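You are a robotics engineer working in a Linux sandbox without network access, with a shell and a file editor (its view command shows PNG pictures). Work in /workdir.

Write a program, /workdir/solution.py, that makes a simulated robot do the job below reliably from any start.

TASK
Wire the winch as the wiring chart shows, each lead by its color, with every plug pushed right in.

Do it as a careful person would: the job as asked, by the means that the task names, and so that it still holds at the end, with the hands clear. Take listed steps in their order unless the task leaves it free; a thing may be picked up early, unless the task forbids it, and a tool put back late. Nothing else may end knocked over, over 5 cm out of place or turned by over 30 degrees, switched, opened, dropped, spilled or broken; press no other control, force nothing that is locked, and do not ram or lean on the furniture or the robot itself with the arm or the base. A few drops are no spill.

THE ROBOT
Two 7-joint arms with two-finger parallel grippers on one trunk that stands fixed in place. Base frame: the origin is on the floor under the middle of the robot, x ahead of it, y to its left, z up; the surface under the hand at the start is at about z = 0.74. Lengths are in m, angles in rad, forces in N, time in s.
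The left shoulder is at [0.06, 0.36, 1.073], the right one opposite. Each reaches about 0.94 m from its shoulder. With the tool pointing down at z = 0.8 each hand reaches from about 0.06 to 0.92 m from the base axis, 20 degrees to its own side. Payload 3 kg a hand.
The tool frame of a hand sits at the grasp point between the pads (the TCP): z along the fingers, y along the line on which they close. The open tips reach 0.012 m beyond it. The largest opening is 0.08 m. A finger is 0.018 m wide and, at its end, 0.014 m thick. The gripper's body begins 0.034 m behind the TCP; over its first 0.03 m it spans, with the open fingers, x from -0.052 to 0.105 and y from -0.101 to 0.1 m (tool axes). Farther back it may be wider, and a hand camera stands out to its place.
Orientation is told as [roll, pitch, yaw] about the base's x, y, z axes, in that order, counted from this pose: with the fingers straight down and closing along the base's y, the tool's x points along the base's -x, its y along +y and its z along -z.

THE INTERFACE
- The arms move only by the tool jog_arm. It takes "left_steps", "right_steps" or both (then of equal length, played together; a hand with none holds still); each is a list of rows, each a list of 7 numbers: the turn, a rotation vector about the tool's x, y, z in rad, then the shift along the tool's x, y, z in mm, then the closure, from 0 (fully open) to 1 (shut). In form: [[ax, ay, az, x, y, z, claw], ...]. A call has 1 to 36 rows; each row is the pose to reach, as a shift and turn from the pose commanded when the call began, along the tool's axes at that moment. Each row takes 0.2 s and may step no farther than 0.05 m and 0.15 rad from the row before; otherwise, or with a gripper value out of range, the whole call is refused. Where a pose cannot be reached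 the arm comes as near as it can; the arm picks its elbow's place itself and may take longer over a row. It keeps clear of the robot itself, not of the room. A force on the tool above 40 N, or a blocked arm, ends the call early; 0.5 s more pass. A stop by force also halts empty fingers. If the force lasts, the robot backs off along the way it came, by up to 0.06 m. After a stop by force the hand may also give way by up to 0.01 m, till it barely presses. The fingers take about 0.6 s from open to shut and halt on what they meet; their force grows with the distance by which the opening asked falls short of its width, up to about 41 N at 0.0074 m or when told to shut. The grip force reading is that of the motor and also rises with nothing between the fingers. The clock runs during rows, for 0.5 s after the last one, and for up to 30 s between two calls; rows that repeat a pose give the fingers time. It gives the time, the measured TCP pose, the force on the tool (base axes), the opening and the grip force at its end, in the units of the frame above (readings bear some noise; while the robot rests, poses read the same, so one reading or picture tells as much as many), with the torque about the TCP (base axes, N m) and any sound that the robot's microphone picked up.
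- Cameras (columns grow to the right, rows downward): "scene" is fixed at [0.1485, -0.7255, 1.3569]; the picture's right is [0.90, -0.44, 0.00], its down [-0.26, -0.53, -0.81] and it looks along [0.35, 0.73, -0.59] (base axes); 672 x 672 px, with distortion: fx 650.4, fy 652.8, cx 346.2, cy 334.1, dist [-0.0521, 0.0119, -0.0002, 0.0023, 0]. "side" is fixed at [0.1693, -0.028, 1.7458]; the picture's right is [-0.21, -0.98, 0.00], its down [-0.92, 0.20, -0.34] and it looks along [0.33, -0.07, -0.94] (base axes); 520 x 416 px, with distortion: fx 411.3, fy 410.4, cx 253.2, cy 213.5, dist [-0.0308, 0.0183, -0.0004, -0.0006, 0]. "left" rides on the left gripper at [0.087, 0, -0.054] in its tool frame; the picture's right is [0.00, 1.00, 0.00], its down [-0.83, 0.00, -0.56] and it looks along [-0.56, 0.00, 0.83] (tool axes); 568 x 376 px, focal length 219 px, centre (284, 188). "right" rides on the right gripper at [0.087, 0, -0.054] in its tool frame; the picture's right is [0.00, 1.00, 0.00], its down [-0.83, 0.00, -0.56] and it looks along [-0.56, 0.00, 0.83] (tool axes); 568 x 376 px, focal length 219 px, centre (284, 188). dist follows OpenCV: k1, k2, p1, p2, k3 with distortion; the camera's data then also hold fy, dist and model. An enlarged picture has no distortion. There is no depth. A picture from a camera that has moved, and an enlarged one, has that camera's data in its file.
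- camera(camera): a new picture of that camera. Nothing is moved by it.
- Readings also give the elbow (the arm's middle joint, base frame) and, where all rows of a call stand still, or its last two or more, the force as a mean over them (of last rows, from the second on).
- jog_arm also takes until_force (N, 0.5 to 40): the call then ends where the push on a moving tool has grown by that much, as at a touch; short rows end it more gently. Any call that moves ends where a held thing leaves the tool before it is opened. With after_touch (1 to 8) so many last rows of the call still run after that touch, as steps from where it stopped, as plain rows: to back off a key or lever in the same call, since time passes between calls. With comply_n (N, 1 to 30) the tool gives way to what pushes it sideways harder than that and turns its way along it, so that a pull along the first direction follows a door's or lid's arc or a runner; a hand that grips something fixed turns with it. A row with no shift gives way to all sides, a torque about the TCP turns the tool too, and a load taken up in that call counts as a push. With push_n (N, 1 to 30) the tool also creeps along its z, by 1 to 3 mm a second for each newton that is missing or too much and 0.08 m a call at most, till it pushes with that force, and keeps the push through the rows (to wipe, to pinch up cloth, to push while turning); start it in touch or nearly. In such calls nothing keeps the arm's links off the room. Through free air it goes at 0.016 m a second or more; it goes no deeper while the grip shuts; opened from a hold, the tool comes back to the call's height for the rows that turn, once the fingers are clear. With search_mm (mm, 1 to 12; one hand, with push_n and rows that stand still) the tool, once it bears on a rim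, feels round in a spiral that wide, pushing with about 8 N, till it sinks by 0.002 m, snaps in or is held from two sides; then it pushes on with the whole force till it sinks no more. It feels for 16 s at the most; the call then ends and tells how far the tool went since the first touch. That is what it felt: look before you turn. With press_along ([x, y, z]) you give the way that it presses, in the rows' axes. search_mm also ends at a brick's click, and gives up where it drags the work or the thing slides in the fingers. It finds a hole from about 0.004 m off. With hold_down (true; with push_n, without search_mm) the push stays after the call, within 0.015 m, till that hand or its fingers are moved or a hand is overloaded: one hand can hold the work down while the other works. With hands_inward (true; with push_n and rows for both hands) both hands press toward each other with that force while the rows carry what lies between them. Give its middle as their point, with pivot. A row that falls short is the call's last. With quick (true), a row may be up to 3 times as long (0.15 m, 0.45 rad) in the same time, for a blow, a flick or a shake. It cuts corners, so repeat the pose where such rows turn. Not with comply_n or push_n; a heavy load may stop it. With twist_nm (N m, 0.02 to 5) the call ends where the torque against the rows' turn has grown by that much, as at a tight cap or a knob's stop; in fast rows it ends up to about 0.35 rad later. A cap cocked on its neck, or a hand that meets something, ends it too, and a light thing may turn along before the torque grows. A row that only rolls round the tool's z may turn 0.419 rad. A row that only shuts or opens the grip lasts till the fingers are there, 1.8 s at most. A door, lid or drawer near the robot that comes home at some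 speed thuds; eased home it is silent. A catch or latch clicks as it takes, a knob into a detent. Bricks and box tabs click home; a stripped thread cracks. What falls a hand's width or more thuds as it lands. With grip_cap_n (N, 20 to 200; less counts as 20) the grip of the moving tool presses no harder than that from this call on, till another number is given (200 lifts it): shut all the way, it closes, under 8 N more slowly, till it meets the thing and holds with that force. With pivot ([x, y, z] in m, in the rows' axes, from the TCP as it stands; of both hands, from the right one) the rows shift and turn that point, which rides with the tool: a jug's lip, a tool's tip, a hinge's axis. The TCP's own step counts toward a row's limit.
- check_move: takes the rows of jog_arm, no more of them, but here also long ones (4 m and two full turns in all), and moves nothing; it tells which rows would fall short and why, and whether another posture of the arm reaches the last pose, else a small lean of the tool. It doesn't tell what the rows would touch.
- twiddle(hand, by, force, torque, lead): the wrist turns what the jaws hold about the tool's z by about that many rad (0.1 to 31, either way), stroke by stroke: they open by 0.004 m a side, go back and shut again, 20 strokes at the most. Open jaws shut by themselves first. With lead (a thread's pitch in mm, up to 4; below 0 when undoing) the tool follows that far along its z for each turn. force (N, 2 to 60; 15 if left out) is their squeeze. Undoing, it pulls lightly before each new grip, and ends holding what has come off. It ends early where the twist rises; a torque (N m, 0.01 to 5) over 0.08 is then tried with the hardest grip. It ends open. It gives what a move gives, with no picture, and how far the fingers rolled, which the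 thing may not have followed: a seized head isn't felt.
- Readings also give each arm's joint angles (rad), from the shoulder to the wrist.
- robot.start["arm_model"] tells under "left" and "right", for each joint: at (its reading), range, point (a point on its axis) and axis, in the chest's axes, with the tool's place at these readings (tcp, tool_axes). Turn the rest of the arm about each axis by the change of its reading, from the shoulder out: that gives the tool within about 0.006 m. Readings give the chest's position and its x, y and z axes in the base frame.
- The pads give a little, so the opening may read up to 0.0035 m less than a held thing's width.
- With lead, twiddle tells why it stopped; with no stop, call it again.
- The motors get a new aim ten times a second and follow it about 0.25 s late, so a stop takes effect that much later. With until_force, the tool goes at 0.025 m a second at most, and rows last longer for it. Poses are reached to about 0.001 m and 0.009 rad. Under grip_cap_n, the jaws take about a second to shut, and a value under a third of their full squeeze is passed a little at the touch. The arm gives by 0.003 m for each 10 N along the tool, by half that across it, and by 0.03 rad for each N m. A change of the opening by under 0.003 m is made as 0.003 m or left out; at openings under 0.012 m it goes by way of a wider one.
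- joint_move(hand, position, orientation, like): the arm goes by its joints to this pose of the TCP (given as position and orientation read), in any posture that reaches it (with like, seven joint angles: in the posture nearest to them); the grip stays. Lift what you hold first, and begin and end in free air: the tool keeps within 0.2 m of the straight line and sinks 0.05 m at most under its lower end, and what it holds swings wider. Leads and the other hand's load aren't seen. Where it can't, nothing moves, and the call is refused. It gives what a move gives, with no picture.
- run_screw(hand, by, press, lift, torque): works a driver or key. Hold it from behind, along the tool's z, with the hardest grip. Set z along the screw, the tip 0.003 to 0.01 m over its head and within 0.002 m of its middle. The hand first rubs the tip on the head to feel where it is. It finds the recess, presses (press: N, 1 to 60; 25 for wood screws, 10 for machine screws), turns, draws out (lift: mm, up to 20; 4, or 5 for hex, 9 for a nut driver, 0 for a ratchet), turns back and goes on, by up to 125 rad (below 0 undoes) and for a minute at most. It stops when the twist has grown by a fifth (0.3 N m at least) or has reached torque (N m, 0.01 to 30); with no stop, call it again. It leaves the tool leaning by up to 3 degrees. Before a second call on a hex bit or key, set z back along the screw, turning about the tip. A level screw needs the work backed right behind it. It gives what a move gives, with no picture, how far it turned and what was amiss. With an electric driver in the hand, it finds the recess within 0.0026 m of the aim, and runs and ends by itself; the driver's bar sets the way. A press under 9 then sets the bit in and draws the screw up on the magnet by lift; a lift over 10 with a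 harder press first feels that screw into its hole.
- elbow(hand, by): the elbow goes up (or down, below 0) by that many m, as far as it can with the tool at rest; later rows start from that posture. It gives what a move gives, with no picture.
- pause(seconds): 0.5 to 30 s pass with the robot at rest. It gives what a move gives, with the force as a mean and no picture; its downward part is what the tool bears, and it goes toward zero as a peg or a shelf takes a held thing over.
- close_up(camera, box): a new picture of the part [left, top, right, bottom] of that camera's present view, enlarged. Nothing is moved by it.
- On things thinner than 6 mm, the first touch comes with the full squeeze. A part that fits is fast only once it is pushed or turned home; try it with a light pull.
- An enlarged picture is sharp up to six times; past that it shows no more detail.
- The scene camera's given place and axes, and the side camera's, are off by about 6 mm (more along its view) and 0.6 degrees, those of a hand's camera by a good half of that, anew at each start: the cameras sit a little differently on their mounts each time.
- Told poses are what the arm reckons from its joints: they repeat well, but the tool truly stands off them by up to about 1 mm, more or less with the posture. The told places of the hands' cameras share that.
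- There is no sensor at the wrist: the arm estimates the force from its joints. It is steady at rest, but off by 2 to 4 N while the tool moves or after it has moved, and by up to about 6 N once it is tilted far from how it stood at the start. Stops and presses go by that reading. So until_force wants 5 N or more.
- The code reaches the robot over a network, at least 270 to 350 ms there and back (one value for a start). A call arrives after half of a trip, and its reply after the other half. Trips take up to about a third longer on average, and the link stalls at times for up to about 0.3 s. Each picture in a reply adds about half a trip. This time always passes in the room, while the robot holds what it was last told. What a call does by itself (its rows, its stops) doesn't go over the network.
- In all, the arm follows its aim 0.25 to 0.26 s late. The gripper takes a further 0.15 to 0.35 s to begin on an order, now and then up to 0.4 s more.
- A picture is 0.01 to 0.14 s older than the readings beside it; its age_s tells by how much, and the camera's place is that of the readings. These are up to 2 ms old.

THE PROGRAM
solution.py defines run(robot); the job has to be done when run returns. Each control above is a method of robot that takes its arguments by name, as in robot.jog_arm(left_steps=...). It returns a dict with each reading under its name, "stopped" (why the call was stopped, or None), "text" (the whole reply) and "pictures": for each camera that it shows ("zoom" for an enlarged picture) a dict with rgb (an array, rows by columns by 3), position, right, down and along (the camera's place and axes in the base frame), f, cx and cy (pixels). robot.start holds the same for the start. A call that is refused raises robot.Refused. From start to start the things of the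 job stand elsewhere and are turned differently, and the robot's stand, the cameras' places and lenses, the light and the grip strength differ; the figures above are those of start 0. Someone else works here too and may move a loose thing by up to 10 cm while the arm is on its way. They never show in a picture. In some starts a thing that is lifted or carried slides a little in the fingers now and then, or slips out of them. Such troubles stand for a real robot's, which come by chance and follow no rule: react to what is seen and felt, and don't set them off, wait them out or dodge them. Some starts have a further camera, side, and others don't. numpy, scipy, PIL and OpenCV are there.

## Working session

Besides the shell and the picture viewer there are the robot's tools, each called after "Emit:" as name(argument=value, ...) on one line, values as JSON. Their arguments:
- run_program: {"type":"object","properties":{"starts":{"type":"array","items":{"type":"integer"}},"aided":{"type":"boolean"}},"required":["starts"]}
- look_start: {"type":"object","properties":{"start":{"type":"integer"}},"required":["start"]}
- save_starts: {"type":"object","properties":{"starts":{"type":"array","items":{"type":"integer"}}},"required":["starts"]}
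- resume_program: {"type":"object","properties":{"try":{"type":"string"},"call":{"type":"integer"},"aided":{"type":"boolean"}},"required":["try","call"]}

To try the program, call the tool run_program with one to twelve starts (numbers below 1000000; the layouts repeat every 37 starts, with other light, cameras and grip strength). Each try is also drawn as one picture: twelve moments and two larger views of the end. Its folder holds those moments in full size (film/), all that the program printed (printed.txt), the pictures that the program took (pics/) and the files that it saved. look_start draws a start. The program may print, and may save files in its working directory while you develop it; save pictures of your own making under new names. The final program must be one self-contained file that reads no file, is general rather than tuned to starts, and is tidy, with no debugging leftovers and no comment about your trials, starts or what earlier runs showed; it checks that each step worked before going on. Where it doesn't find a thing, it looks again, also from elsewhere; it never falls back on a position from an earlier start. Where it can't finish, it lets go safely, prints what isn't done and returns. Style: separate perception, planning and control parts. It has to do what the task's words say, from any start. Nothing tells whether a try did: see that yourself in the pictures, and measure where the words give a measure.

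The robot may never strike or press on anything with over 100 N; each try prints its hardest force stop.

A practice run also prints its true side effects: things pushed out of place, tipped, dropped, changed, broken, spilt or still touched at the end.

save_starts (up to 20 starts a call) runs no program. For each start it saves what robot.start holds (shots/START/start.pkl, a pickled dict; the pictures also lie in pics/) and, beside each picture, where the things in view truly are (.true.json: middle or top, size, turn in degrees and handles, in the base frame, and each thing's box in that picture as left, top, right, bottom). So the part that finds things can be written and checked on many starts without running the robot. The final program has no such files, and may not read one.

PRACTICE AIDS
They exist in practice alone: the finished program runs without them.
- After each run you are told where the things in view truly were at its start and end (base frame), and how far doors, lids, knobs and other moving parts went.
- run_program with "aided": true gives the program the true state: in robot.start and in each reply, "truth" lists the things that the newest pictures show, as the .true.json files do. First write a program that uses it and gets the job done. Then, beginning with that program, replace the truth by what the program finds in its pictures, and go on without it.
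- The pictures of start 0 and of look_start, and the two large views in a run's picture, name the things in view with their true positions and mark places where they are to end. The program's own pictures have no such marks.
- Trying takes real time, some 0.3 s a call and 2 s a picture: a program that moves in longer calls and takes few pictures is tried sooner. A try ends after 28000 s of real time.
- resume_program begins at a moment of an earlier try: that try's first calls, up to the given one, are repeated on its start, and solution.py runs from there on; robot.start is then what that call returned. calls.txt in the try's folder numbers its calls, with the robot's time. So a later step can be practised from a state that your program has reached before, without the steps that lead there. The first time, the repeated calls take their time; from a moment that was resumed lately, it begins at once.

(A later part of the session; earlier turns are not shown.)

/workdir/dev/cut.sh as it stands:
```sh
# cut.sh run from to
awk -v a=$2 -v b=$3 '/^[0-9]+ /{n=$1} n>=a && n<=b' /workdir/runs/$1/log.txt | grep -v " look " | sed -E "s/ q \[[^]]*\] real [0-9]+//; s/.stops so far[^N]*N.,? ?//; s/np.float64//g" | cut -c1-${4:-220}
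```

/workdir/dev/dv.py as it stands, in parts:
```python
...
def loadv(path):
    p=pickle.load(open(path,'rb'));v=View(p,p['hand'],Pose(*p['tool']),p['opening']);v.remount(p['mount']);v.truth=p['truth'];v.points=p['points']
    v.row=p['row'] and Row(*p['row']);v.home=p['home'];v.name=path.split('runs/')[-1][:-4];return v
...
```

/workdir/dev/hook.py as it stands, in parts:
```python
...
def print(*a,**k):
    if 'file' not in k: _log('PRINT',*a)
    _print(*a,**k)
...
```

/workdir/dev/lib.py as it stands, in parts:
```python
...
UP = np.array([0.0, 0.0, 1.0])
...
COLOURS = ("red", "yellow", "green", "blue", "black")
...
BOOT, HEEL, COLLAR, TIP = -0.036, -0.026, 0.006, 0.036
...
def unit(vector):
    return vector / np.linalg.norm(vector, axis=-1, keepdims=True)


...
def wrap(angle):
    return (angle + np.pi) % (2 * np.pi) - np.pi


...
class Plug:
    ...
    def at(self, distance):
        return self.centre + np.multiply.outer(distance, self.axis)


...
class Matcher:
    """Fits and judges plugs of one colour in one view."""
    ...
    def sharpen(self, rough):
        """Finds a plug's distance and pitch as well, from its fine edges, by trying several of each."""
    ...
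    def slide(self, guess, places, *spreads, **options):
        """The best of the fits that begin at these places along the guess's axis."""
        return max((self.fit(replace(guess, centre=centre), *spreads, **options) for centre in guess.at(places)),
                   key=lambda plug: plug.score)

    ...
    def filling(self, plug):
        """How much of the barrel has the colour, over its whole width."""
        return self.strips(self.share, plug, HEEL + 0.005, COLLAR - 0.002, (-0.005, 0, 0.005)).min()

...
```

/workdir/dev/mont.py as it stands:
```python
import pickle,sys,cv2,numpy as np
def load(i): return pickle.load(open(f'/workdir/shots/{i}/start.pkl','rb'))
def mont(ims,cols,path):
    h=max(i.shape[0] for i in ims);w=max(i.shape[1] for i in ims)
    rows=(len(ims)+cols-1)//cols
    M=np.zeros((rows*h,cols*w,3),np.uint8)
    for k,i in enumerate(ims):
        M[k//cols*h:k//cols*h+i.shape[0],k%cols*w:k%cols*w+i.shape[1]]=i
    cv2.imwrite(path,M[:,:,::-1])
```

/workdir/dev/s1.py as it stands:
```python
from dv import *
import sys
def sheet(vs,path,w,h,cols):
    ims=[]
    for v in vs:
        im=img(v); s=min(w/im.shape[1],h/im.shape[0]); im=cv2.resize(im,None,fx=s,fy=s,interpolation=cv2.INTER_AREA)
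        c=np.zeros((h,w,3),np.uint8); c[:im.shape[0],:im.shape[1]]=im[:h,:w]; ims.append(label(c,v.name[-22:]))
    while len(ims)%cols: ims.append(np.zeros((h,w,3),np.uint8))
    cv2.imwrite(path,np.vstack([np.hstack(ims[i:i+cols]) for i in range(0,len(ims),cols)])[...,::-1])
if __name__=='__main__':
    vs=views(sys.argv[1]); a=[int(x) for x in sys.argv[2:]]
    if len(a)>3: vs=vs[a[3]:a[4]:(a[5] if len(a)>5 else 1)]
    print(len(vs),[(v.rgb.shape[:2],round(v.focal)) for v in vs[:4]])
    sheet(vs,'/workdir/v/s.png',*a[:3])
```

```bash
cd /workdir/dev && sh cut.sh 012_start72 95 260 230 | grep -v "^[0-9]* jm" | head -120
```

```text
    scan_table 0.8s [<black [0.5674, -0.1104, 0.7475] h=6.7 p=0.0 s=1.00>, <black [0.5745, -0.1743, 0.7475] h=6.4 p=0.0 s=1.00>, <red [0.5143, -0.2407, 0.7475] h=2.2 p=0.0 s=0.95>, <red [0.4784, -0.2998, 0.7475] h=-51.0 p=0.0 s=0.
    plan_transfer 0.1s <T right sock=True open=0.031 lean=0.5 back=0.016 ahead=True black h=7 skew=0 way=[[0.54, 0.04, 0.82], [0.6, 0.04, 0.79]]> 
    measure_plug 1.2s <black [0.5663, -0.1094, 0.7475] h=6.6 p=0.0 s=0.65>  TRUE [([0.567, -0.11, 0.747], 7.0, 90), ([0.574, -0.173, 0.747], 7.0, 90)]
    plan_transfer 0.0s <T right sock=True open=0.031 lean=0.5 back=0.016 ahead=True black h=7 skew=0 way=[[0.54, 0.04, 0.82], [0.6, 0.04, 0.79]]> 
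101 jog4 r t 188.4 [0.5505, -0.1108, 0.7744] [0.0, 0.501, -3.028] w 0.0307 F [-1.8, 0.4, 1.8] 
102 jog9 r t 191.2 [0.5501, -0.1106, 0.7552] [0.0, 0.501, -3.028] w 0.0307 F [-3.9, -2.1, 2.3] ['stopped in row 9 (right hand): the force on the tool changed by as much as was asked; the ']
103 jog1 r t 192.6 [0.5509, -0.1115, 0.7552] [0.0, 0.501, -3.028] w 0.0139 F [-1.9, -1.6, 1.0] 
104 jog2 r t 193.9 [0.5499, -0.1113, 0.8144] [0.0, 0.499, -3.028] w 0.0139 F [-1.5, 1.0, 0.1] 
    measure_held 0.3s <black [0.6175, 0.0442, 0.7841] h=0.4 p=-0.6 s=0.66>  TRUE [([0.618, 0.044, 0.783], 0.0, 90), ([0.543, -0.088, 0.747], -41.0, 90)]
108 jog1 r t 199.0 [0.6289, 0.0443, 0.7888] [-0.005, 0.51, 3.14] w 0.0139 F [-1.8, -1.2, 0.7] 
109 jog5 r t 204.5 [0.6687, 0.0454, 0.7892] [0.004, 0.475, 3.14] w 0.0139 F [-3.3, -0.3, -0.8] ['the right tool went since the first touch: [0.0193, 0.0006, 0.0003]', 'heard: snap', 'stopped in row 5 (right hand): it sank and bear
110 jog2 r t 206.0 [0.6687, 0.0454, 0.7893] [0.004, 0.475, 3.14] w 0.0278 F [-2.3, 0.1, -0.7] 
111 jog3 r t 207.5 [0.5944, 0.0443, 0.8527] [-0.003, 0.497, 3.136] w 0.0278 F [-2.7, -0.4, 3.0] 
    seating_gap 0.1s -0.0006702110681721609  TRUE [([0.684, 0.045, 0.782], 0.0, 90), ([0.554, -0.104, 0.747], -63.0, 90)]
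    scan_table 0.6s [<red [0.5124, -0.2396, 0.7475] h=4.2 p=0.0 s=1.00>, <red [0.4775, -0.2993, 0.7475] h=-52.0 p=0.0 s=0.96>, <black [0.5546, -0.1028, 0.7475] h=-58.3 p=0.0 s=0.83>] 
    plan_transfer 0.0s <T right sock=True open=0.031 lean=0.5 back=0.016 ahead=True black h=-58 skew=0 way=[[0.54, 0.19, 0.82], [0.6, 0.19, 0.79]]> 
    measure_plug 0.9s None  TRUE [([0.684, 0.045, 0.782], 0.0, 90), ([0.554, -0.104, 0.747], -63.0, 90)]
PRINT Trying again: the black plug is not where it was.
117 jog2 r t 216.5 [0.5456, -0.0891, 0.8448] [0.0, 0.501, 2.127] w 0.0278 F [-1.9, -1.8, 0.9] 
118 jog1 r t 217.5 [0.5462, -0.0897, 0.8473] [-0.002, 0.501, 2.127] w 0.0278 F [-2.3, -1.8, 0.8] 
    scan_table 0.7s [<red [0.5128, -0.2403, 0.7475] h=1.8 p=0.0 s=1.00>, <black [0.5542, -0.1035, 0.7475] h=-60.8 p=0.0 s=1.00>, <red [0.4774, -0.3001, 0.7475] h=-53.1 p=0.0 s=0.86>] 
    plan_transfer 0.0s <T right sock=True open=0.031 lean=0.5 back=0.016 ahead=True black h=-61 skew=0 way=[[0.54, 0.19, 0.82], [0.6, 0.19, 0.79]]> 
    measure_plug 0.9s <black [0.5534, -0.1034, 0.7475] h=-62.8 p=0.0 s=0.61>  TRUE [([0.684, 0.045, 0.782], 0.0, 90), ([0.554, -0.104, 0.747], -63.0, 90)]
    plan_transfer 0.0s <T right sock=True open=0.031 lean=0.5 back=0.016 ahead=True black h=-63 skew=0 way=[[0.54, 0.19, 0.82], [0.6, 0.19, 0.79]]> 
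123 jog4 r t 226.0 [0.5464, -0.0893, 0.7749] [0.0, 0.499, 2.047] w 0.031 F [-1.8, 0.3, -0.2] 
124 jog9 r t 228.8 [0.5461, -0.0888, 0.755] [0.0, 0.499, 2.047] w 0.031 F [-1.1, 1.5, 0.4] ['stopped in row 9 (right hand): the force on the tool changed by as much as was asked; the ']
125 jog1 r t 230.3 [0.5462, -0.089, 0.755] [0.0, 0.499, 2.047] w 0.0132 F [-0.7, 1.4, 0.3] 
126 jog2 r t 231.5 [0.5465, -0.0898, 0.8152] [0.0, 0.499, 2.047] w 0.0131 F [-1.0, -1.8, -0.5] 
    measure_held 0.3s <black [0.6183, 0.1859, 0.7836] h=-0.5 p=-0.5 s=0.62>  TRUE [([0.684, 0.045, 0.782], 0.0, 90), ([0.619, 0.186, 0.783], -1.0, 90)]
131 jog1 r t 237.8 [0.6272, 0.1855, 0.7899] [-0.002, 0.508, 3.141] w 0.0131 F [-1.2, -0.5, 0.5] 
132 jog5 r t 243.3 [0.6682, 0.1873, 0.7899] [0.005, 0.471, -3.131] w 0.0131 F [-4.0, 0.0, 2.1] ['the right tool went since the first touch: [0.0194, 0.0007, -0.0005]', 'heard: snap', 'stopped in row 5 (right hand): it sank and bea
133 jog2 r t 244.9 [0.6681, 0.1873, 0.7898] [0.005, 0.471, -3.131] w 0.0281 F [-2.5, 0.6, 1.1] 
134 jog3 r t 246.5 [0.5937, 0.1859, 0.853] [0.0, 0.501, 3.135] w 0.0281 F [-1.8, -0.2, 1.2] 
    seating_gap 0.1s -0.0005870401572303593  TRUE [([0.684, 0.045, 0.782], -1.0, 90), ([0.684, 0.187, 0.782], 0.0, 90)]
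    scan_table 0.7s [<red [0.5134, -0.2398, 0.7475] h=1.7 p=0.0 s=0.98>, <red [0.478, -0.2966, 0.7475] h=-46.7 p=0.0 s=0.64>] 
    plan_transfer 0.1s <T right sock=True open=0.031 lean=0.5 back=0.016 ahead=True red h=2 skew=0 way=[[0.54, -0.0, 0.82], [0.6, -0.0, 0.79]]> 
    measure_plug 1.2s <red [0.5136, -0.2399, 0.7475] h=2.1 p=0.0 s=0.67>  TRUE [([0.514, -0.24, 0.747], 182.0, 90), ([0.479, -0.298, 0.75], 131.0, 96)]
    plan_transfer 0.0s <T right sock=True open=0.031 lean=0.5 back=0.016 ahead=True red h=2 skew=0 way=[[0.54, -0.0, 0.82], [0.6, -0.0, 0.79]]> 
141 jog4 r t 258.0 [0.4977, -0.2405, 0.7745] [0.0, 0.499, -3.107] w 0.0311 F [-2.1, -1.5, 1.9] 
142 jog9 r t 260.7 [0.4978, -0.2405, 0.7551] [0.001, 0.497, -3.107] w 0.0311 F [-1.7, 0.9, 1.0] ['stopped in row 9 (right hand): the force on the tool changed by as much as was asked; the ']
143 jog1 r t 262.4 [0.4977, -0.2405, 0.7553] [0.0, 0.499, -3.107] w 0.0138 F [-1.4, 0.0, 0.6] 
144 jog2 r t 263.6 [0.4975, -0.2409, 0.8143] [0.0, 0.499, -3.107] w 0.0138 F [-2.3, 0.1, 0.4] 
    measure_held 0.3s <red [0.6175, -0.0005, 0.7832] h=0.4 p=-1.1 s=0.70>  TRUE [([0.618, -0.001, 0.783], 180.0, 90), ([0.623, 0.011, 0.747], 161.0, 90)]
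148 jog1 r t 269.0 [0.628, 0.0001, 0.7901] [0.001, 0.519, 3.142] w 0.0138 F [-0.9, 0.6, 2.2] 
149 jog5 r t 274.9 [0.6684, 0.0002, 0.7898] [0.0, 0.491, 3.14] w 0.0138 F [-3.2, 0.1, -0.7] ['the right tool went since the first touch: [0.0194, 0.0004, -0.0004]', 'heard: snap', 'stopped in row 5 (right hand): it sank and bears 
150 jog2 r t 276.5 [0.6684, 0.0002, 0.7898] [0.0, 0.491, 3.14] w 0.0278 F [-2.4, -0.1, 0.3] 
151 jog3 r t 278.1 [0.5939, -0.0006, 0.8528] [-0.002, 0.498, 3.14] w 0.0278 F [-2.7, 1.1, 0.3] 
    seating_gap 0.1s -0.0007892276473911624  TRUE [([0.684, 0.0, 0.782], 180.0, 90), ([0.655, 0.021, 0.747], 166.0, 90)]
    scan_table 0.7s [] 
    scan_table 0.7s [<red [0.6552, 0.0223, 0.7475] h=-9.6 p=0.0 s=0.28>] 
    plan_transfer 0.4s <T right sock=True open=0.031 lean=0.8 back=0.016 ahead=True red h=-10 skew=0 way=[[0.54, 0.24, 0.82], [0.6, 0.24, 0.79]]> 
    measure_plug 0.8s <red [0.6544, 0.0207, 0.7475] h=-14.2 p=0.0 s=0.76>  TRUE [([0.684, 0.0, 0.782], 180.0, 90), ([0.655, 0.021, 0.747], 166.0, 90)]
    plan_transfer 0.3s <T right sock=True open=0.031 lean=0.8 back=0.021 ahead=True red h=-14 skew=0 way=[[0.54, 0.24, 0.82], [0.6, 0.24, 0.79]]> 
159 jog4 r t 291.3 [0.6345, 0.0258, 0.7956] [-0.028, 0.822, 2.873] w 0.0305 F [-3.5, -2.8, 8.0] ['stopped in row 4 (right hand): the force on the tool passed its limit at 40 N (the reading']
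PRINT Trying again: the right hand fell short: stopped in row 4 (right hand): the force on the tool passed its limit at 40 N (the readings are from after the stop); the commanded pose is now the measured one.
160 jog2 r t 292.5 [0.6344, 0.0254, 0.7972] [-0.028, 0.822, 2.873] w 0.0306 F [-4.0, -2.0, 4.3] []
161 jog2 r t 293.7 [0.6344, 0.0247, 0.8484] [-0.028, 0.818, 2.874] w 0.0308 F [-3.6, -0.1, 0.7] []
    scan_table 0.8s [<blue [0.5557, 0.4593, 0.7475] h=-8.3 p=0.0 s=1.00>, <blue [0.5315, 0.3665, 0.7475] h=-23.4 p=0.0 s=0.89>, <red [0.6553, 0.0215, 0.7475] h=-15.9 p=0.0 s=0.82>] 
    plan_transfer 0.5s <T right sock=True open=0.038 lean=0.8 back=0.016 ahead=True red h=-16 skew=14 way=[[0.54, 0.24, 0.82], [0.6, 0.24, 0.79]]> 
    measure_plug 0.9s <red [0.6549, 0.0219, 0.7475] h=-17.0 p=0.0 s=0.78>  TRUE [([0.684, 0.0, 0.782], 180.0, 91), ([0.655, 0.022, 0.747], 163.0, 90)]
    plan_transfer 0.4s <T right sock=True open=0.038 lean=0.8 back=0.016 ahead=True red h=-17 skew=14 way=[[0.54, 0.24, 0.82], [0.6, 0.24, 0.79]]> 
166 jog4 r t 302.4 [0.6393, 0.0264, 0.7914] [-0.009, 0.815, 3.094] w 0.0376 F [-7.2, -6.3, 39.7] []
PRINT Trying again: the right hand fell short: out of reach.
167 jog2 r t 303.6 [0.6393, 0.0264, 0.7914] [-0.009, 0.815, 3.094] w 0.0374 F [-7.2, -6.2, 39.5] []
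168 jog2 r t 304.9 [0.6394, 0.0259, 0.847] [-0.002, 0.799, 3.095] w 0.0378 F [-3.9, 1.1, 0.9] []
    scan_table 0.7s [] 
    scan_table 0.7s [<red [0.6558, 0.0221, 0.7475] h=-15.8 p=0.0 s=1.00>] 
    plan_transfer 0.3s <T right sock=True open=0.023 lean=0.8 back=0.021 ahead=True red h=-16 skew=0 way=[[0.54, 0.24, 0.82], [0.6, 0.24, 0.79]]> 
    measure_plug 0.9s <red [0.6552, 0.0214, 0.7475] h=-17.3 p=0.0 s=0.75>  TRUE [([0.684, 0.0, 0.782], 180.0, 91), ([0.655, 0.022, 0.747], 163.0, 90)]
    plan_transfer 0.3s <T right sock=True open=0.023 lean=0.8 back=0.021 ahead=True red h=-17 skew=0 way=[[0.54, 0.24, 0.82], [0.6, 0.24, 0.79]]> 
175 jog4 r t 317.0 [0.635, 0.0289, 0.7946] [-0.035, 0.822, 2.812] w 0.0223 F [-5.1, -2.7, 6.9] ['stopped in row 4 (right hand): the force on the tool passed its limit at 41 N (the reading']
PRINT Trying again: the right hand fell short: stopped in row 4 (right hand): the force on the tool passed its limit at 41 N (the readings are from after the stop); the commanded pose is now the measured one.
176 jog2 r t 318.4 [0.6353, 0.0282, 0.796] [-0.031, 0.824, 2.814] w 0.027 F [-2.5, -2.6, 6.0] []
177 jog2 r t 319.6 [0.6346, 0.0278, 0.8476] [-0.028, 0.819, 2.817] w 0.0275 F [-3.7, -1.0, 1.2] []
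    scan_table 0.7s [<red [0.6544, 0.0224, 0.7475] h=-12.4 p=0.0 s=1.00>] 
    plan_transfer 0.2s <T right sock=True open=0.023 lean=0.8 back=0.016 ahead=True red h=-12 skew=0 way=[[0.54, 0.24, 0.82], [0.6, 0.24, 0.79]]> 
    measure_plug 0.9s <red [0.6545, 0.0214, 0.7475] h=-14.1 p=0.0 s=0.76>  TRUE [([0.684, 0.0, 0.782], 181.0, 90), ([0.655, 0.022, 0.747], 166.0, 90)]
    plan_transfer 0.2s <T right sock=True open=0.023 lean=0.8 back=0.021 ahead=True red h=-14 skew=0 way=[[0.54, 0.24, 0.82], [0.6, 0.24, 0.79]]> 
182 jog4 r t 327.6 [0.6351, 0.0273, 0.791] [-0.032, 0.82, 2.871] w 0.0214 F [-8.2, -7.3, 37.4] []
PRINT Trying again: the right hand fell short: out of reach.
183 jog2 r t 330.7 [0.6342, 0.0265, 0.7957] [-0.043, 0.826, 2.864] w 0.0263 F [-3.3, -3.9, 6.2] []
184 jog2 r t 331.9 [0.6344, 0.026, 0.8471] [-0.002, 0.803, 2.896] w 0.0278 F [-3.1, -1.2, 2.1] []
    scan_table 0.8s [<blue [0.556, 0.4594, 0.7475] h=-9.2 p=0.0 s=1.00>, <blue [0.5311, 0.3674, 0.7475] h=-23.1 p=0.0 s=0.75>, <red [0.6557, 0.0257, 0.7475] h=-16.3 p=0.0 s=0.49>] 
    plan_transfer 0.2s <T right sock=True open=0.031 lean=0.8 back=0.021 ahead=True red h=-16 skew=0 way=[[0.54, 0.24, 0.82], [0.6, 0.24, 0.79]]> 
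    measure_plug 0.9s <red [0.6553, 0.0244, 0.7475] h=-19.2 p=0.0 s=0.72>  TRUE [([0.684, 0.0, 0.782], 181.0, 90), ([0.656, 0.025, 0.747], 161.0, 90)]
    plan_transfer 0.3s <T right sock=True open=0.030 lean=0.8 back=0.016 ahead=True red h=-19 skew=14 way=[[0.54, 0.24, 0.82], [0.6, 0.24, 0.79]]> 
189 jog5 r t 340.5 [0.6398, 0.031, 0.7952] [-0.019, 0.824, 3.047] w 0.0268 F [-3.1, -0.1, 8.6] ['stopped in row 5 (right hand): the force on the tool passed its limit at 42 N (the reading']
PRINT Trying again: the right hand fell short: stopped in row 5 (right hand): the force on the tool passed its limit at 42 N (the readings are from after the stop); the commanded pose is now the measured one.
190 jog2 r t 341.8 [0.6399, 0.0312, 0.7949] [-0.024, 0.824, 3.044] w 0.0266 F [-4.3, -2.0, 6.3] []
191 jog2 r t 343.0 [0.6402, 0.0297, 0.8451] [-0.018, 0.82, 3.047] w 0.0268 F [-4.4, -0.9, 2.2] []
    scan_table 0.8s [] 
    scan_table 1.3s [<red [0.6556, 0.025, 0.7475] h=-17.5 p=0.0 s=1.00>] 
    plan_transfer 0.2s <T right sock=True open=0.023 lean=0.8 back=0.021 ahead=True red h=-17 skew=0 way=[[0.54, 0.24, 0.82], [0.6, 0.24, 0.79]]> 
    measure_plug 0.9s <red [0.6547, 0.0243, 0.7475] h=-18.9 p=0.0 s=0.73>  TRUE [([0.684, 0.0, 0.782], 180.0, 91), ([0.656, 0.025, 0.747], 161.0, 90)]
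    plan_transfer 0.1s <T right sock=True open=0.023 lean=0.8 back=0.021 ahead=True red h=-19 skew=0 way=[[0.54, 0.24, 0.82], [0.6, 0.24, 0.79]]> 
198 jog4 r t 354.5 [0.6349, 0.0327, 0.7912] [-0.035, 0.82, 2.786] w 0.0212 F [-8.6, -7.0, 36.7] []
PRINT Trying again: the right hand fell short: out of reach.
199 jog2 r t 357.8 [0.6341, 0.0314, 0.7956] [-0.044, 0.822, 2.778] w 0.0274 F [-6.5, -5.0, 6.0] []
200 jog2 r t 359.1 [0.6343, 0.0311, 0.8473] [0.0, 0.803, 2.811] w 0.0284 F [-3.4, -1.0, 1.1] []
    scan_table 0.7s [<red [0.6561, 0.0249, 0.7475] h=-17.5 p=0.0 s=1.00>] 
    plan_transfer 0.3s <T right sock=False open=0.023 lean=0.5 back=0.065 ahead=True red h=-18 skew=0 way=[[0.49, -0.13, 0.82]]> 
    measure_plug 0.9s <red [0.6556, 0.0243, 0.7475] h=-19.0 p=0.0 s=0.73>  TRUE [([0.684, 0.0, 0.782], 180.0, 91), ([0.656, 0.025, 0.747], 161.0, 90)]
    plan_transfer 0.3s <T right sock=False open=0.023 lean=0.5 back=0.065 ahead=True red h=-19 skew=0 way=[[0.49, -0.13, 0.82]]> 
205 jog4 r t 367.4 [0.5943, 0.0455, 0.775] [-0.004, 0.501, 2.809] w 0.0234 F [-2.6, -0.8, 2.3] []
206 jog9 r t 370.1 [0.594, 0.0459, 0.7552] [-0.002, 0.499, 2.81] w 0.0234 F [-1.3, -0.4, 3.8] ['stopped in row 9 (right hand): the force on the tool changed by as much as was asked; the ']
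207 jog1 r t 371.5 [0.594, 0.0459, 0.7552] [-0.004, 0.499, 2.81] w 0.0048 F [-1.2, -0.6, 4.1] []
208 jog2 r t 372.8 [0.5944, 0.0456, 0.8152] [-0.004, 0.499, 2.81] w 0.0048 F [-3.2, 0.0, 1.1] []
210 jog12 r t 378.4 [0.4938, -0.1298, 0.7565] [0.0, 0.496, 3.138] w 0.0048 F [-3.6, 0.9, 1.9] []
211 jog2 r t 380.1 [0.4937, -0.1299, 0.7567] [0.0, 0.496, 3.138] w 0.0278 F [-3.7, 0.9, 1.8] []
212 jog3 r t 381.5 [0.4937, -0.1302, 0.8478] [0.0, 0.496, 3.138] w 0.0278 F [-2.7, 1.7, 2.0] []
    scan_table 0.8s [<yellow [0.5549, 0.577, 0.7475] h=-9.3 p=0.0 s=0.96>, <blue [0.5576, 0.4586, 0.7475] h=-6.9 p=0.0 s=0.70>, <blue [0.5343, 0.3664, 0.7475] h=-20.3 p=0.0 s=0.68>, <yellow [0.5319, 0.4875, 0.7475] h=-24.3 p=0.0 s
    plan_transfer 2.4s <T left sock=False open=0.031 lean=0.5 back=0.016 ahead=True blue h=-20 skew=0 way=[[0.54, 0.37, 1.2], [0.54, -0.25, 1.2], [0.54, -0.25, 0.82]]> 
    measure_plug 0.9s <blue [0.5345, 0.3653, 0.7475] h=-23.6 p=0.0 s=0.68>  TRUE [([0.557, 0.458, 0.747], -10.0, 90), ([0.534, 0.366, 0.747], -24.0, 90)]
    plan_transfer 0.2s <T left sock=False open=0.031 lean=0.5 back=0.016 ahead=True blue h=-24 skew=0 way=[[0.54, 0.37, 1.2], [0.54, -0.25, 1.2], [0.54, -0.25, 0.82]]> 
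218 jog4 l t 395.6 [0.52, 0.3716, 0.7748] [-0.002, 0.501, 2.73] w 0.031 F [0.2, -0.1, 2.5] []
219 jog9 l t 398.4 [0.5201, 0.3714, 0.7553] [-0.002, 0.501, 2.73] w 0.031 F [0.3, -0.7, 0.9] ['stopped in row 9 (left hand): the force on the tool changed by as much as was asked; the c']
220 jog1 l t 399.8 [0.5202, 0.3714, 0.7552] [-0.002, 0.501, 2.73] w 0.0139 F [0.3, -0.8, 1.2] []
221 jog2 l t 401.0 [0.5197, 0.3716, 0.8142] [-0.002, 0.501, 2.73] w 0.0139 F [-0.5, 0.3, 0.3] []
229 jog12 l t 418.2 [0.5426, -0.2488, 0.7568] [0.0, 0.497, 3.14] w 0.0139 F [0.7, -0.3, 1.3] []
230 jog2 l t 419.7 [0.5426, -0.2488, 0.757] [0.0, 0.497, 3.14] w 0.0278 F [0.7, -0.3, 1.4] []
```

```bash
cd /workdir/dev && ls ../runs/012_start72/*.pkl | sed 's/.*\///' | tr '\n' ' '; python s1.py '012_start72/v*_find' 568 376 3 0 12
```

```text
v002_survey.pkl v003_survey.pkl v005_survey.pkl v006_survey.pkl v008_survey.pkl v010_survey.pkl v012_survey.pkl v014_survey.pkl v017_survey.pkl v019_survey.pkl v021_find.pkl v023_find.pkl v026_find.pkl v028_take.pkl v040_find.pkl v043_find.pkl v045_take.pkl v057_find.pkl v060_find.pkl v062_take.pkl v070_insert.pkl v075_inspect.pkl v077_find.pkl v080_take.pkl v088_insert.pkl v093_inspect.pkl v095_find.pkl v100_take.pkl v107_insert.pkl v112_inspect.pkl v114_find.pkl v116_take.pkl v120_find.pkl v122_take.pkl v130_insert.pkl v135_inspect.pkl v138_find.pkl v140_take.pkl v147_insert.pkl v152_inspect.pkl v154_find.pkl v156_find.pkl v158_take.pkl v163_find.pkl v165_take.pkl v170_find.pkl v172_find.pkl v174_take.pkl v179_find.pkl v181_take.pkl v186_find.pkl v188_take.pkl v193_find.pkl v195_find.pkl v197_take.pkl v202_find.pkl v204_take.pkl v215_find.pkl v217_take.pkl v233_find.pkl v237_take.pkl v248_find.pkl v251_find.pkl v253_take.pkl v266_insert.pkl v271_inspect.pkl v273_find.pkl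 v277_take.pkl v285_insert.pkl v290_inspect.pkl v292_find.pkl v294_take.pkl v301_insert.pkl v306_inspect.pkl v308_find.pkl v311_take.pkl v319_insert.pkl v324_inspect.pkl v326_inspect.pkl v328_inspect.pkl v330_inspect.pkl v332_inspect.pkl v334_inspect.pkl v336_inspect.pkl v338_inspect.pkl v340_inspect.pkl v342_find.pkl v344_find.pkl v346_find.pkl v348_find.pkl v351_find.pkl v354_find.pkl v357_find.pkl v359_find.pkl v366_find.pkl v368_find.pkl v371_find.pkl v373_find.pkl v376_find.pkl v379_find.pkl v382_find.pkl v384_find.pkl v391_find.pkl v393_find.pkl v395_find.pkl v397_find.pkl v400_find.pkl v403_find.pkl v406_find.pkl v408_find.pkl v415_find.pkl v417_find.pkl v419_find.pkl v421_find.pkl v424_find.pkl v427_find.pkl v430_find.pkl v432_find.pkl v439_find.pkl v441_find.pkl v444_find.pkl v446_find.pkl v449_find.pkl v452_find.pkl v455_find.pkl v457_find.pkl v464_find.pkl v466_find.pkl v468_find.pkl v470_find.pkl v473_find.pkl v476_find.pkl v479_find.pkl v481_find.pkl v488_find.pkl v490_find.pkl v492_find.pkl v494_find.pkl v497_find.pkl v500_find.pkl v503_find.pkl v505_find.pkl v511_inspect.pkl 12 [((376, 568), 219), ((376, 568), 219), ((376, 568), 219), ((376, 568), 219)]
```

```bash
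cd /workdir/dev && cat > /tmp/a.py <<'E'
from s1 import *
vs=[loadv(f'/workdir/runs/012_start72/{n}.pkl') for n in ('v138_find','v140_take','v147_insert','v156_find','v158_take','v202_find')]
sheet(vs,'/workdir/v/s.png',640,424,3)
E
PYTHONPATH=. python /tmp/a.py
```

```text
Traceback (most recent call last):
  File "/tmp/a.py", line 1, in <module>
    from s1 import *
  File "/workdir/dev/s1.py", line 1, in <module>
    from dv import *
  File "/workdir/dev/dv.py", line 1, in <module>
    from lib import *
  File "/workdir/dev/lib.py", line 12, in <module>
    import cv2
ModuleNotFoundError: No module named 'cv2'
```

View /workdir/v/s.png

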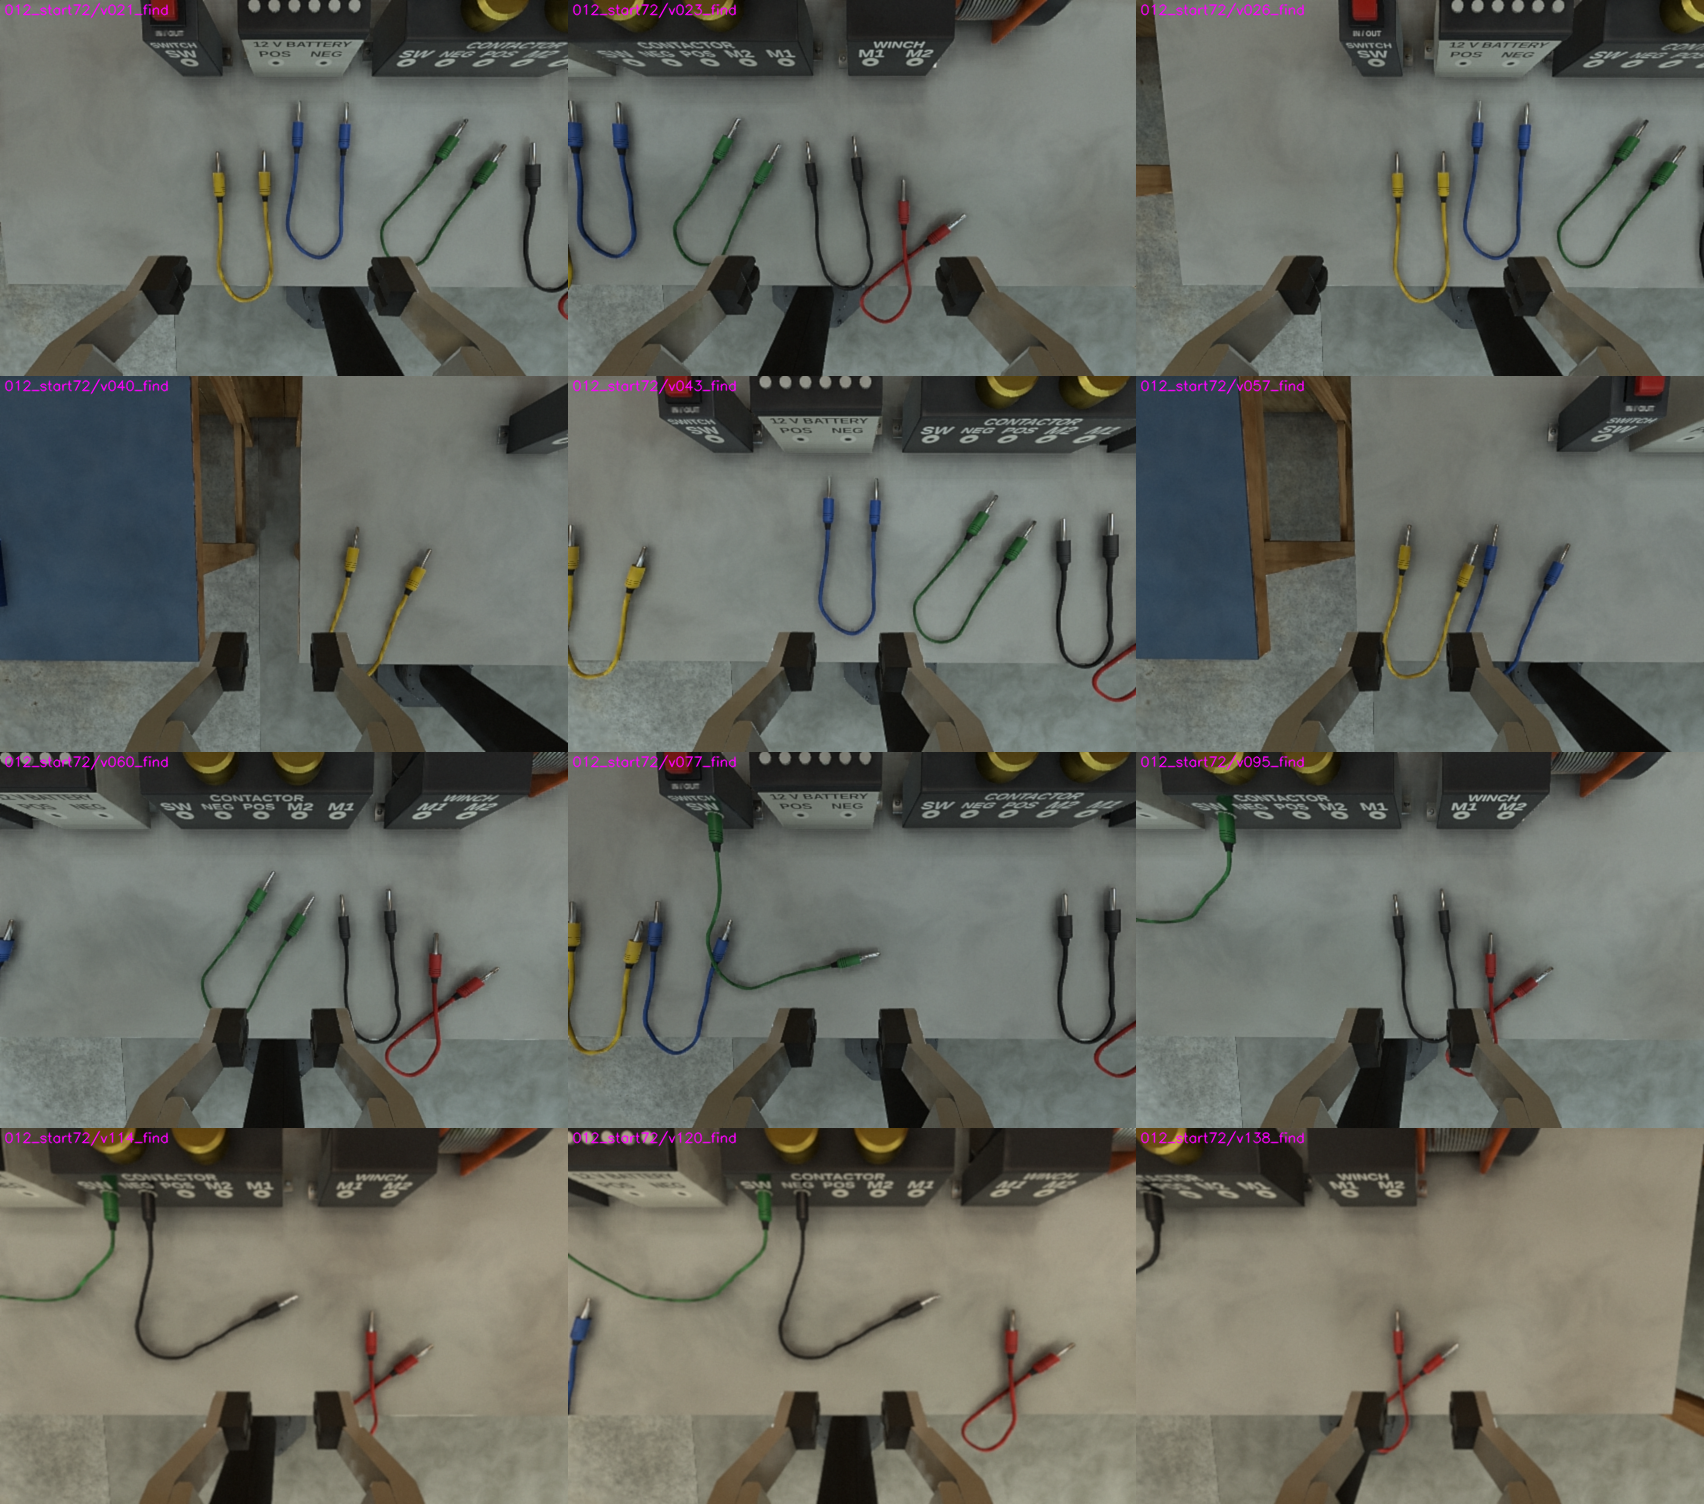

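```bash
cd /workdir/dev && cp /tmp/a.py a_.py && python a_.py; echo $PYTHONPATH
```

```text
(no output)
```

View /workdir/v/s.png

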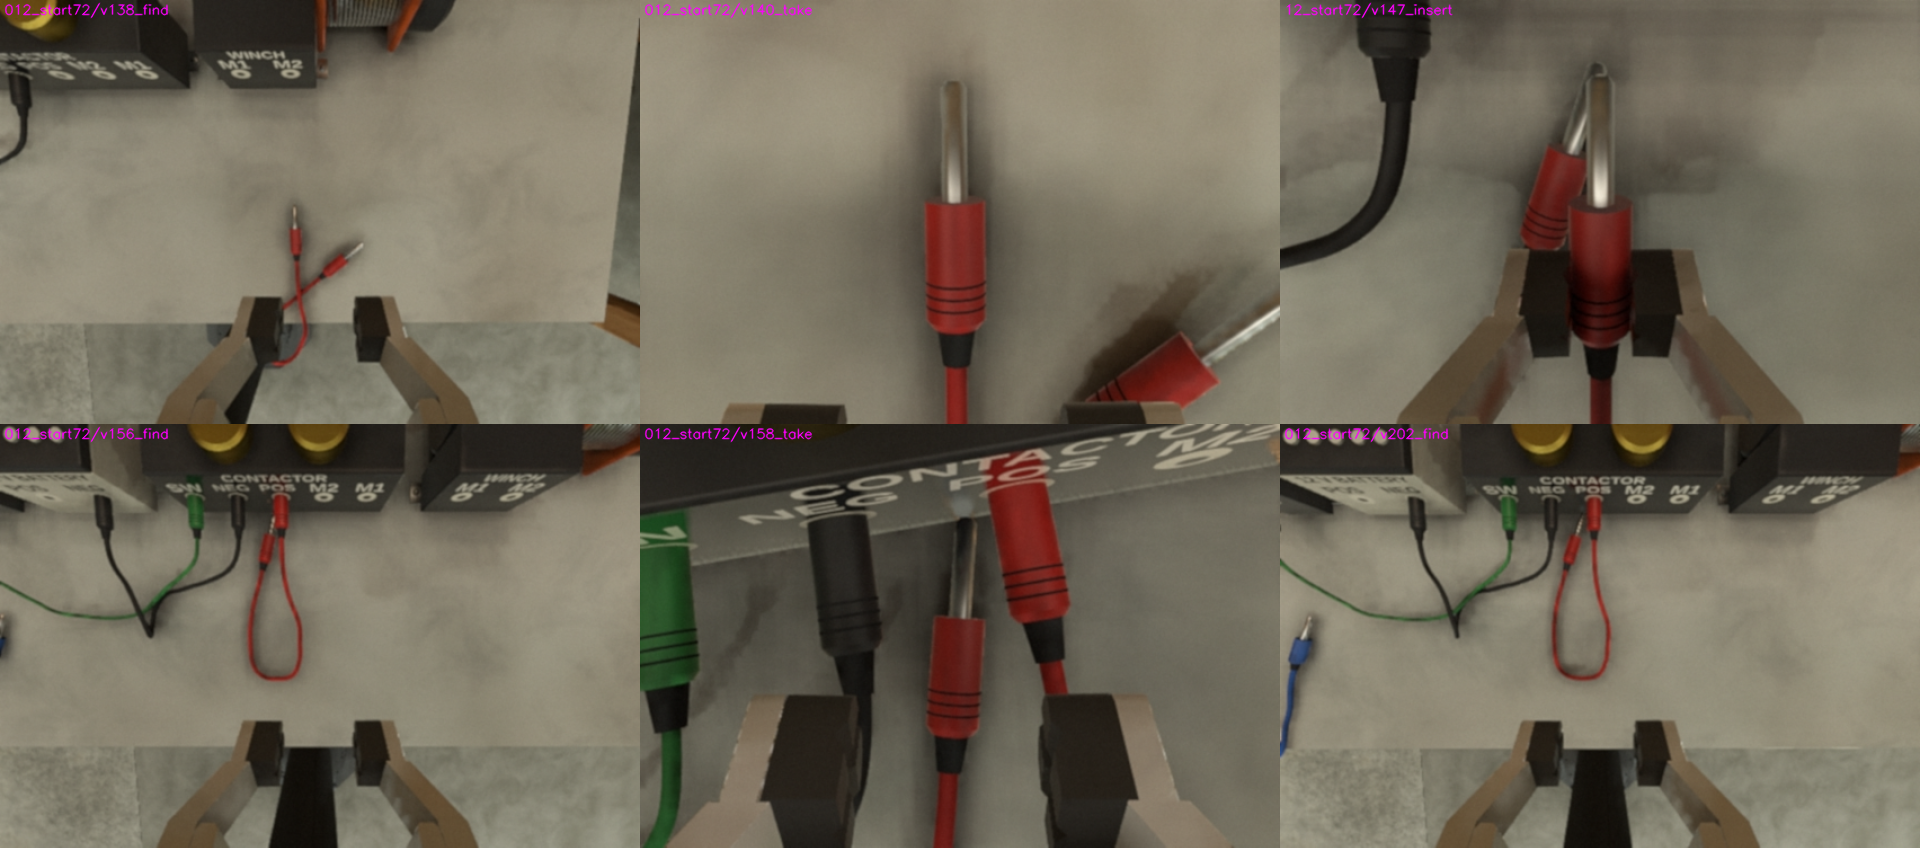

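```bash
cd /workdir/dev && grep -n -B2 -A2 "passed its limit" ../runs/012_start70/log.txt | sed -E "s/ q \[[^]]*\] real [0-9]+//; s/np.float64//g" | cut -c1-260; cat > a_.py <<'E'
from s1 import *
v=loadv('/workdir/runs/012_start72/v116_take.pkl')
e=Plug('black',np.array([0.5546, -0.1028, 0.7475]),np.radians(-58.3))
m=Matcher(v,'black')
turned = replace(e, centre=e.at(HEEL + COLLAR), heading=e.heading + np.pi)
g=[m.slide(guess, (-0.008, 0, 0.008), (0.003, 0.003, 0.005), (0.1, 0.05)) for guess in (e, turned)]
for p in g+[m.sharpen(x) for x in [e]+g]: print(p.centre,np.degrees([p.heading,p.pitch]),p.score,m.filling(p))
sheet([v,loadv('/workdir/runs/012_start72/v122_take.pkl')],'/workdir/v/s.png',640,424,2)
E
python a_.py
```

```text
105-    plan_transfer 0.1s <T left sock=True open=0.031 lean=0.5 back=0.021 ahead=True green h=-50 skew=0 way=[[0.59, 0.14, 0.82], [0.65, 0.14, 0.79]]> 
106-80 jog4 l t 153.4 [0.6073, 0.1643, 0.7746] [0.004, 0.499, 2.267] w 0.0306 F [0.1, -1.9, 1.4] 
107:81 jog9 l t 156.0 [0.608, 0.1639, 0.7548] [0.004, 0.499, 2.267] w 0.0306 F [-0.7, -1.5, 0.9] ['stops so far: 1, the hardest at 40 N', 'stopped in row 9 (left hand): the force on the tool passed its limit at 40 N (the readings']
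108-82 jog1 l t 157.5 [0.608, 0.164, 0.7553] [0.004, 0.499, 2.267] w 0.0131 F [-0.3, -1.3, 2.1] ['stops so far: 1, the hardest at 40 N']
109-83 jog2 l t 158.7 [0.6069, 0.1639, 0.8149] [0.003, 0.497, 2.267] w 0.0129 F [-0.9, -2.2, 0.7] ['stops so far: 1, the hardest at 40 N']
--
199-    plan_transfer 0.0s <T left sock=True open=0.031 lean=0.5 back=0.016 ahead=True red h=-65 skew=0 way=[[0.59, 0.29, 0.82], [0.65, 0.29, 0.79]]> 
200-150 jog4 l t 289.7 [0.5914, -0.0882, 0.7748] [0.003, 0.501, 2.009] w 0.0308 F [-1.7, -2.7, 1.6] ['stops so far: 1, the hardest at 40 N']
201:151 jog9 l t 292.3 [0.5915, -0.0876, 0.7548] [0.002, 0.501, 2.009] w 0.0308 F [-1.0, -2.6, 2.9] ['stops so far: 2, the hardest at 40 N', 'stopped in row 9 (left hand): the force on the tool passed its limit at 40 N (the readings']
202-152 jog1 l t 293.7 [0.5915, -0.0877, 0.7548] [0.002, 0.501, 2.009] w 0.0129 F [-1.2, -2.5, 2.7] ['stops so far: 2, the hardest at 40 N']
203-153 jog2 l t 295.0 [0.5913, -0.0879, 0.8147] [0.003, 0.501, 2.009] w 0.0129 F [1.2, -3.2, 0.0] ['stops so far: 2, the hardest at 40 N']
[ 0.5537 -0.1018  0.747 ] [-60.3545  -0.6838] 0.15308965742588043 0.9998793
[ 0.5462 -0.0853  0.7591] [120.2636   1.3768] 0.12785959243774414 0.9906501
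[ 0.5557 -0.1055  0.7579] [-60.5437   6.7292] 0.4864407777786255 1.0
[ 0.5532 -0.1038  0.7476] [-62.7363   0.1056] 0.6161966919898987 0.9838646
[ 0.545  -0.0867  0.7498] [117.3484   9.3919] 0.4624040722846985 0.98109
```

View /workdir/v/s.png

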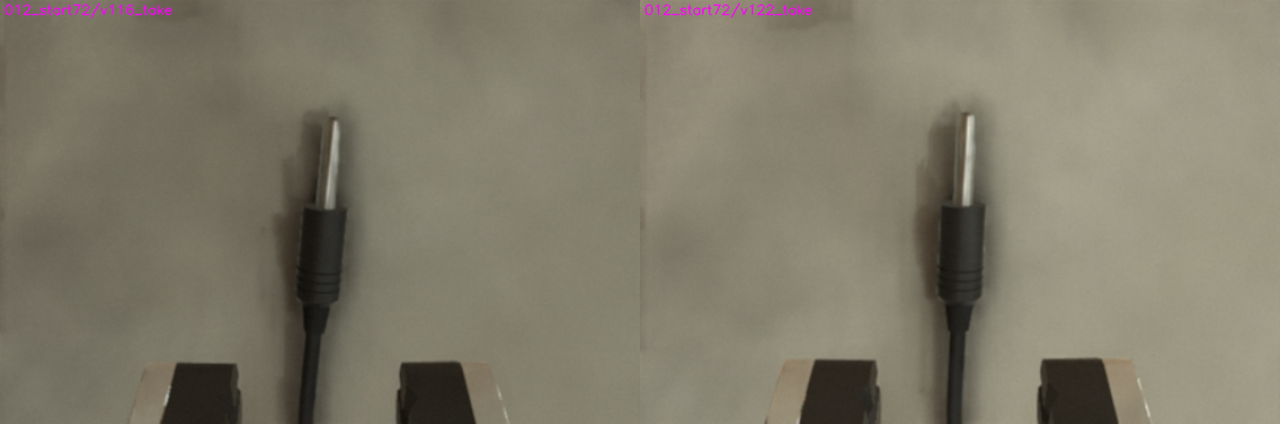

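```bash
cd /workdir/dev && cat e10.py; cat > a_.py <<'E'
from dv import *
for i in range(37):
    T={}
    for c in ('scene','left','right','side'):
        f=f'/workdir/shots/{i}/pics/000_{c}.true.json'
        if os.path.exists(f):
            J=json.load(open(f)); J=J if isinstance(J,list) else J['things']
            for q in J:
                if 'bullet' in q['name']: T[(q['name'].split()[0],tuple(q.get('centre',q.get('middle'))))]=q
    for col in COLOURS:
        P=[]
        for (c,ce),q in T.items():
            if c==col:
                h=np.radians(q['yaw']+90); 
                if abs(wrap(h))>1.9: h=wrap(h+np.pi)
                P.append(Plug(col,np.array(ce),wrap(h)))
        if len(P)==2:
            left=np.cross(UP,unit(sum(p.axis for p in P)))
            d=[(P[0].at(s)-P[1].at(s))@left for s in (0,-0.08,-0.1,-0.12)]
            d=np.array(d)*np.sign(d[0])
            if d.min()<0.025: print(i,col,np.round(d,3),[round(np.degrees(p.heading)) for p in P])
E
python a_.py
```

```text
from e7 import *
import re
vs=dedupe(views(sys.argv[1])); R=[];t0=time.time()
for v in vs:
    if v.points is None: continue
    log=open('/workdir/runs/'+v.name.split('/')[0]+'/log.txt').read(); k=log.index('look '+v.name.split('/')[1])
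    m=re.findall(r'plan_transfer \S+ <T \w+ sock=\w+ open=\S+ lean=\S+ back=\S+ ahead=\w+ (\w+) h=(\S+)',log[:k])
    if not m: continue
    col,h=m[-1][0],np.radians(float(m[-1][1]))
    g=Plug(col,v.points.mean(0)+0.005*direction(h),h)
    T=[t for t in trues(v) if t.colour==col]
    p=measure_plug(v,g); M=Matcher(v,col)
    if p is None: print(v.name,col,'None'); continue
    if not T: print(v.name,col,'no truth',p.score); continue
    t=min(T,key=lambda t:np.linalg.norm(t.centre-g.centre))
    q=p.centre if t.centre[2]>0.752 else v.at_height(v.project(p.centre),t.centre[2])
    e=np.r_[1000*(q-t.centre)[:2],1000*(p.centre-t.centre)[2],np.degrees(p.pitch-t.pitch),np.degrees(wrap(p.heading-h)),p.score,M.strips(M.share,p,HEEL+0.005,COLLAR-0.002,(-0.005,0,0.005)).mean()]
    R.append(e)
    if np.abs(e[:2]).max()>2.5 or abs(e[2])>4 or abs(e[3])>4 or abs(e[4])>6 or e[5]<0.6 or e[6]<0.6: print(v.name,col,t.centre[2],round(np.degrees(t.pitch)),e.round(2))
print(len(R),(time.time()-t0)/len(R),np.median(R,0).round(2),np.percentile(R,[5,95],axis=0).round(2))
22 blue [ 0.046 -0.011 -0.026 -0.04 ] [15, -27]
33 yellow [ 0.058 -0.006 -0.022 -0.038] [38, -9]
35 red [ 0.067 -0.002 -0.019 -0.036] [2, -49]
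```

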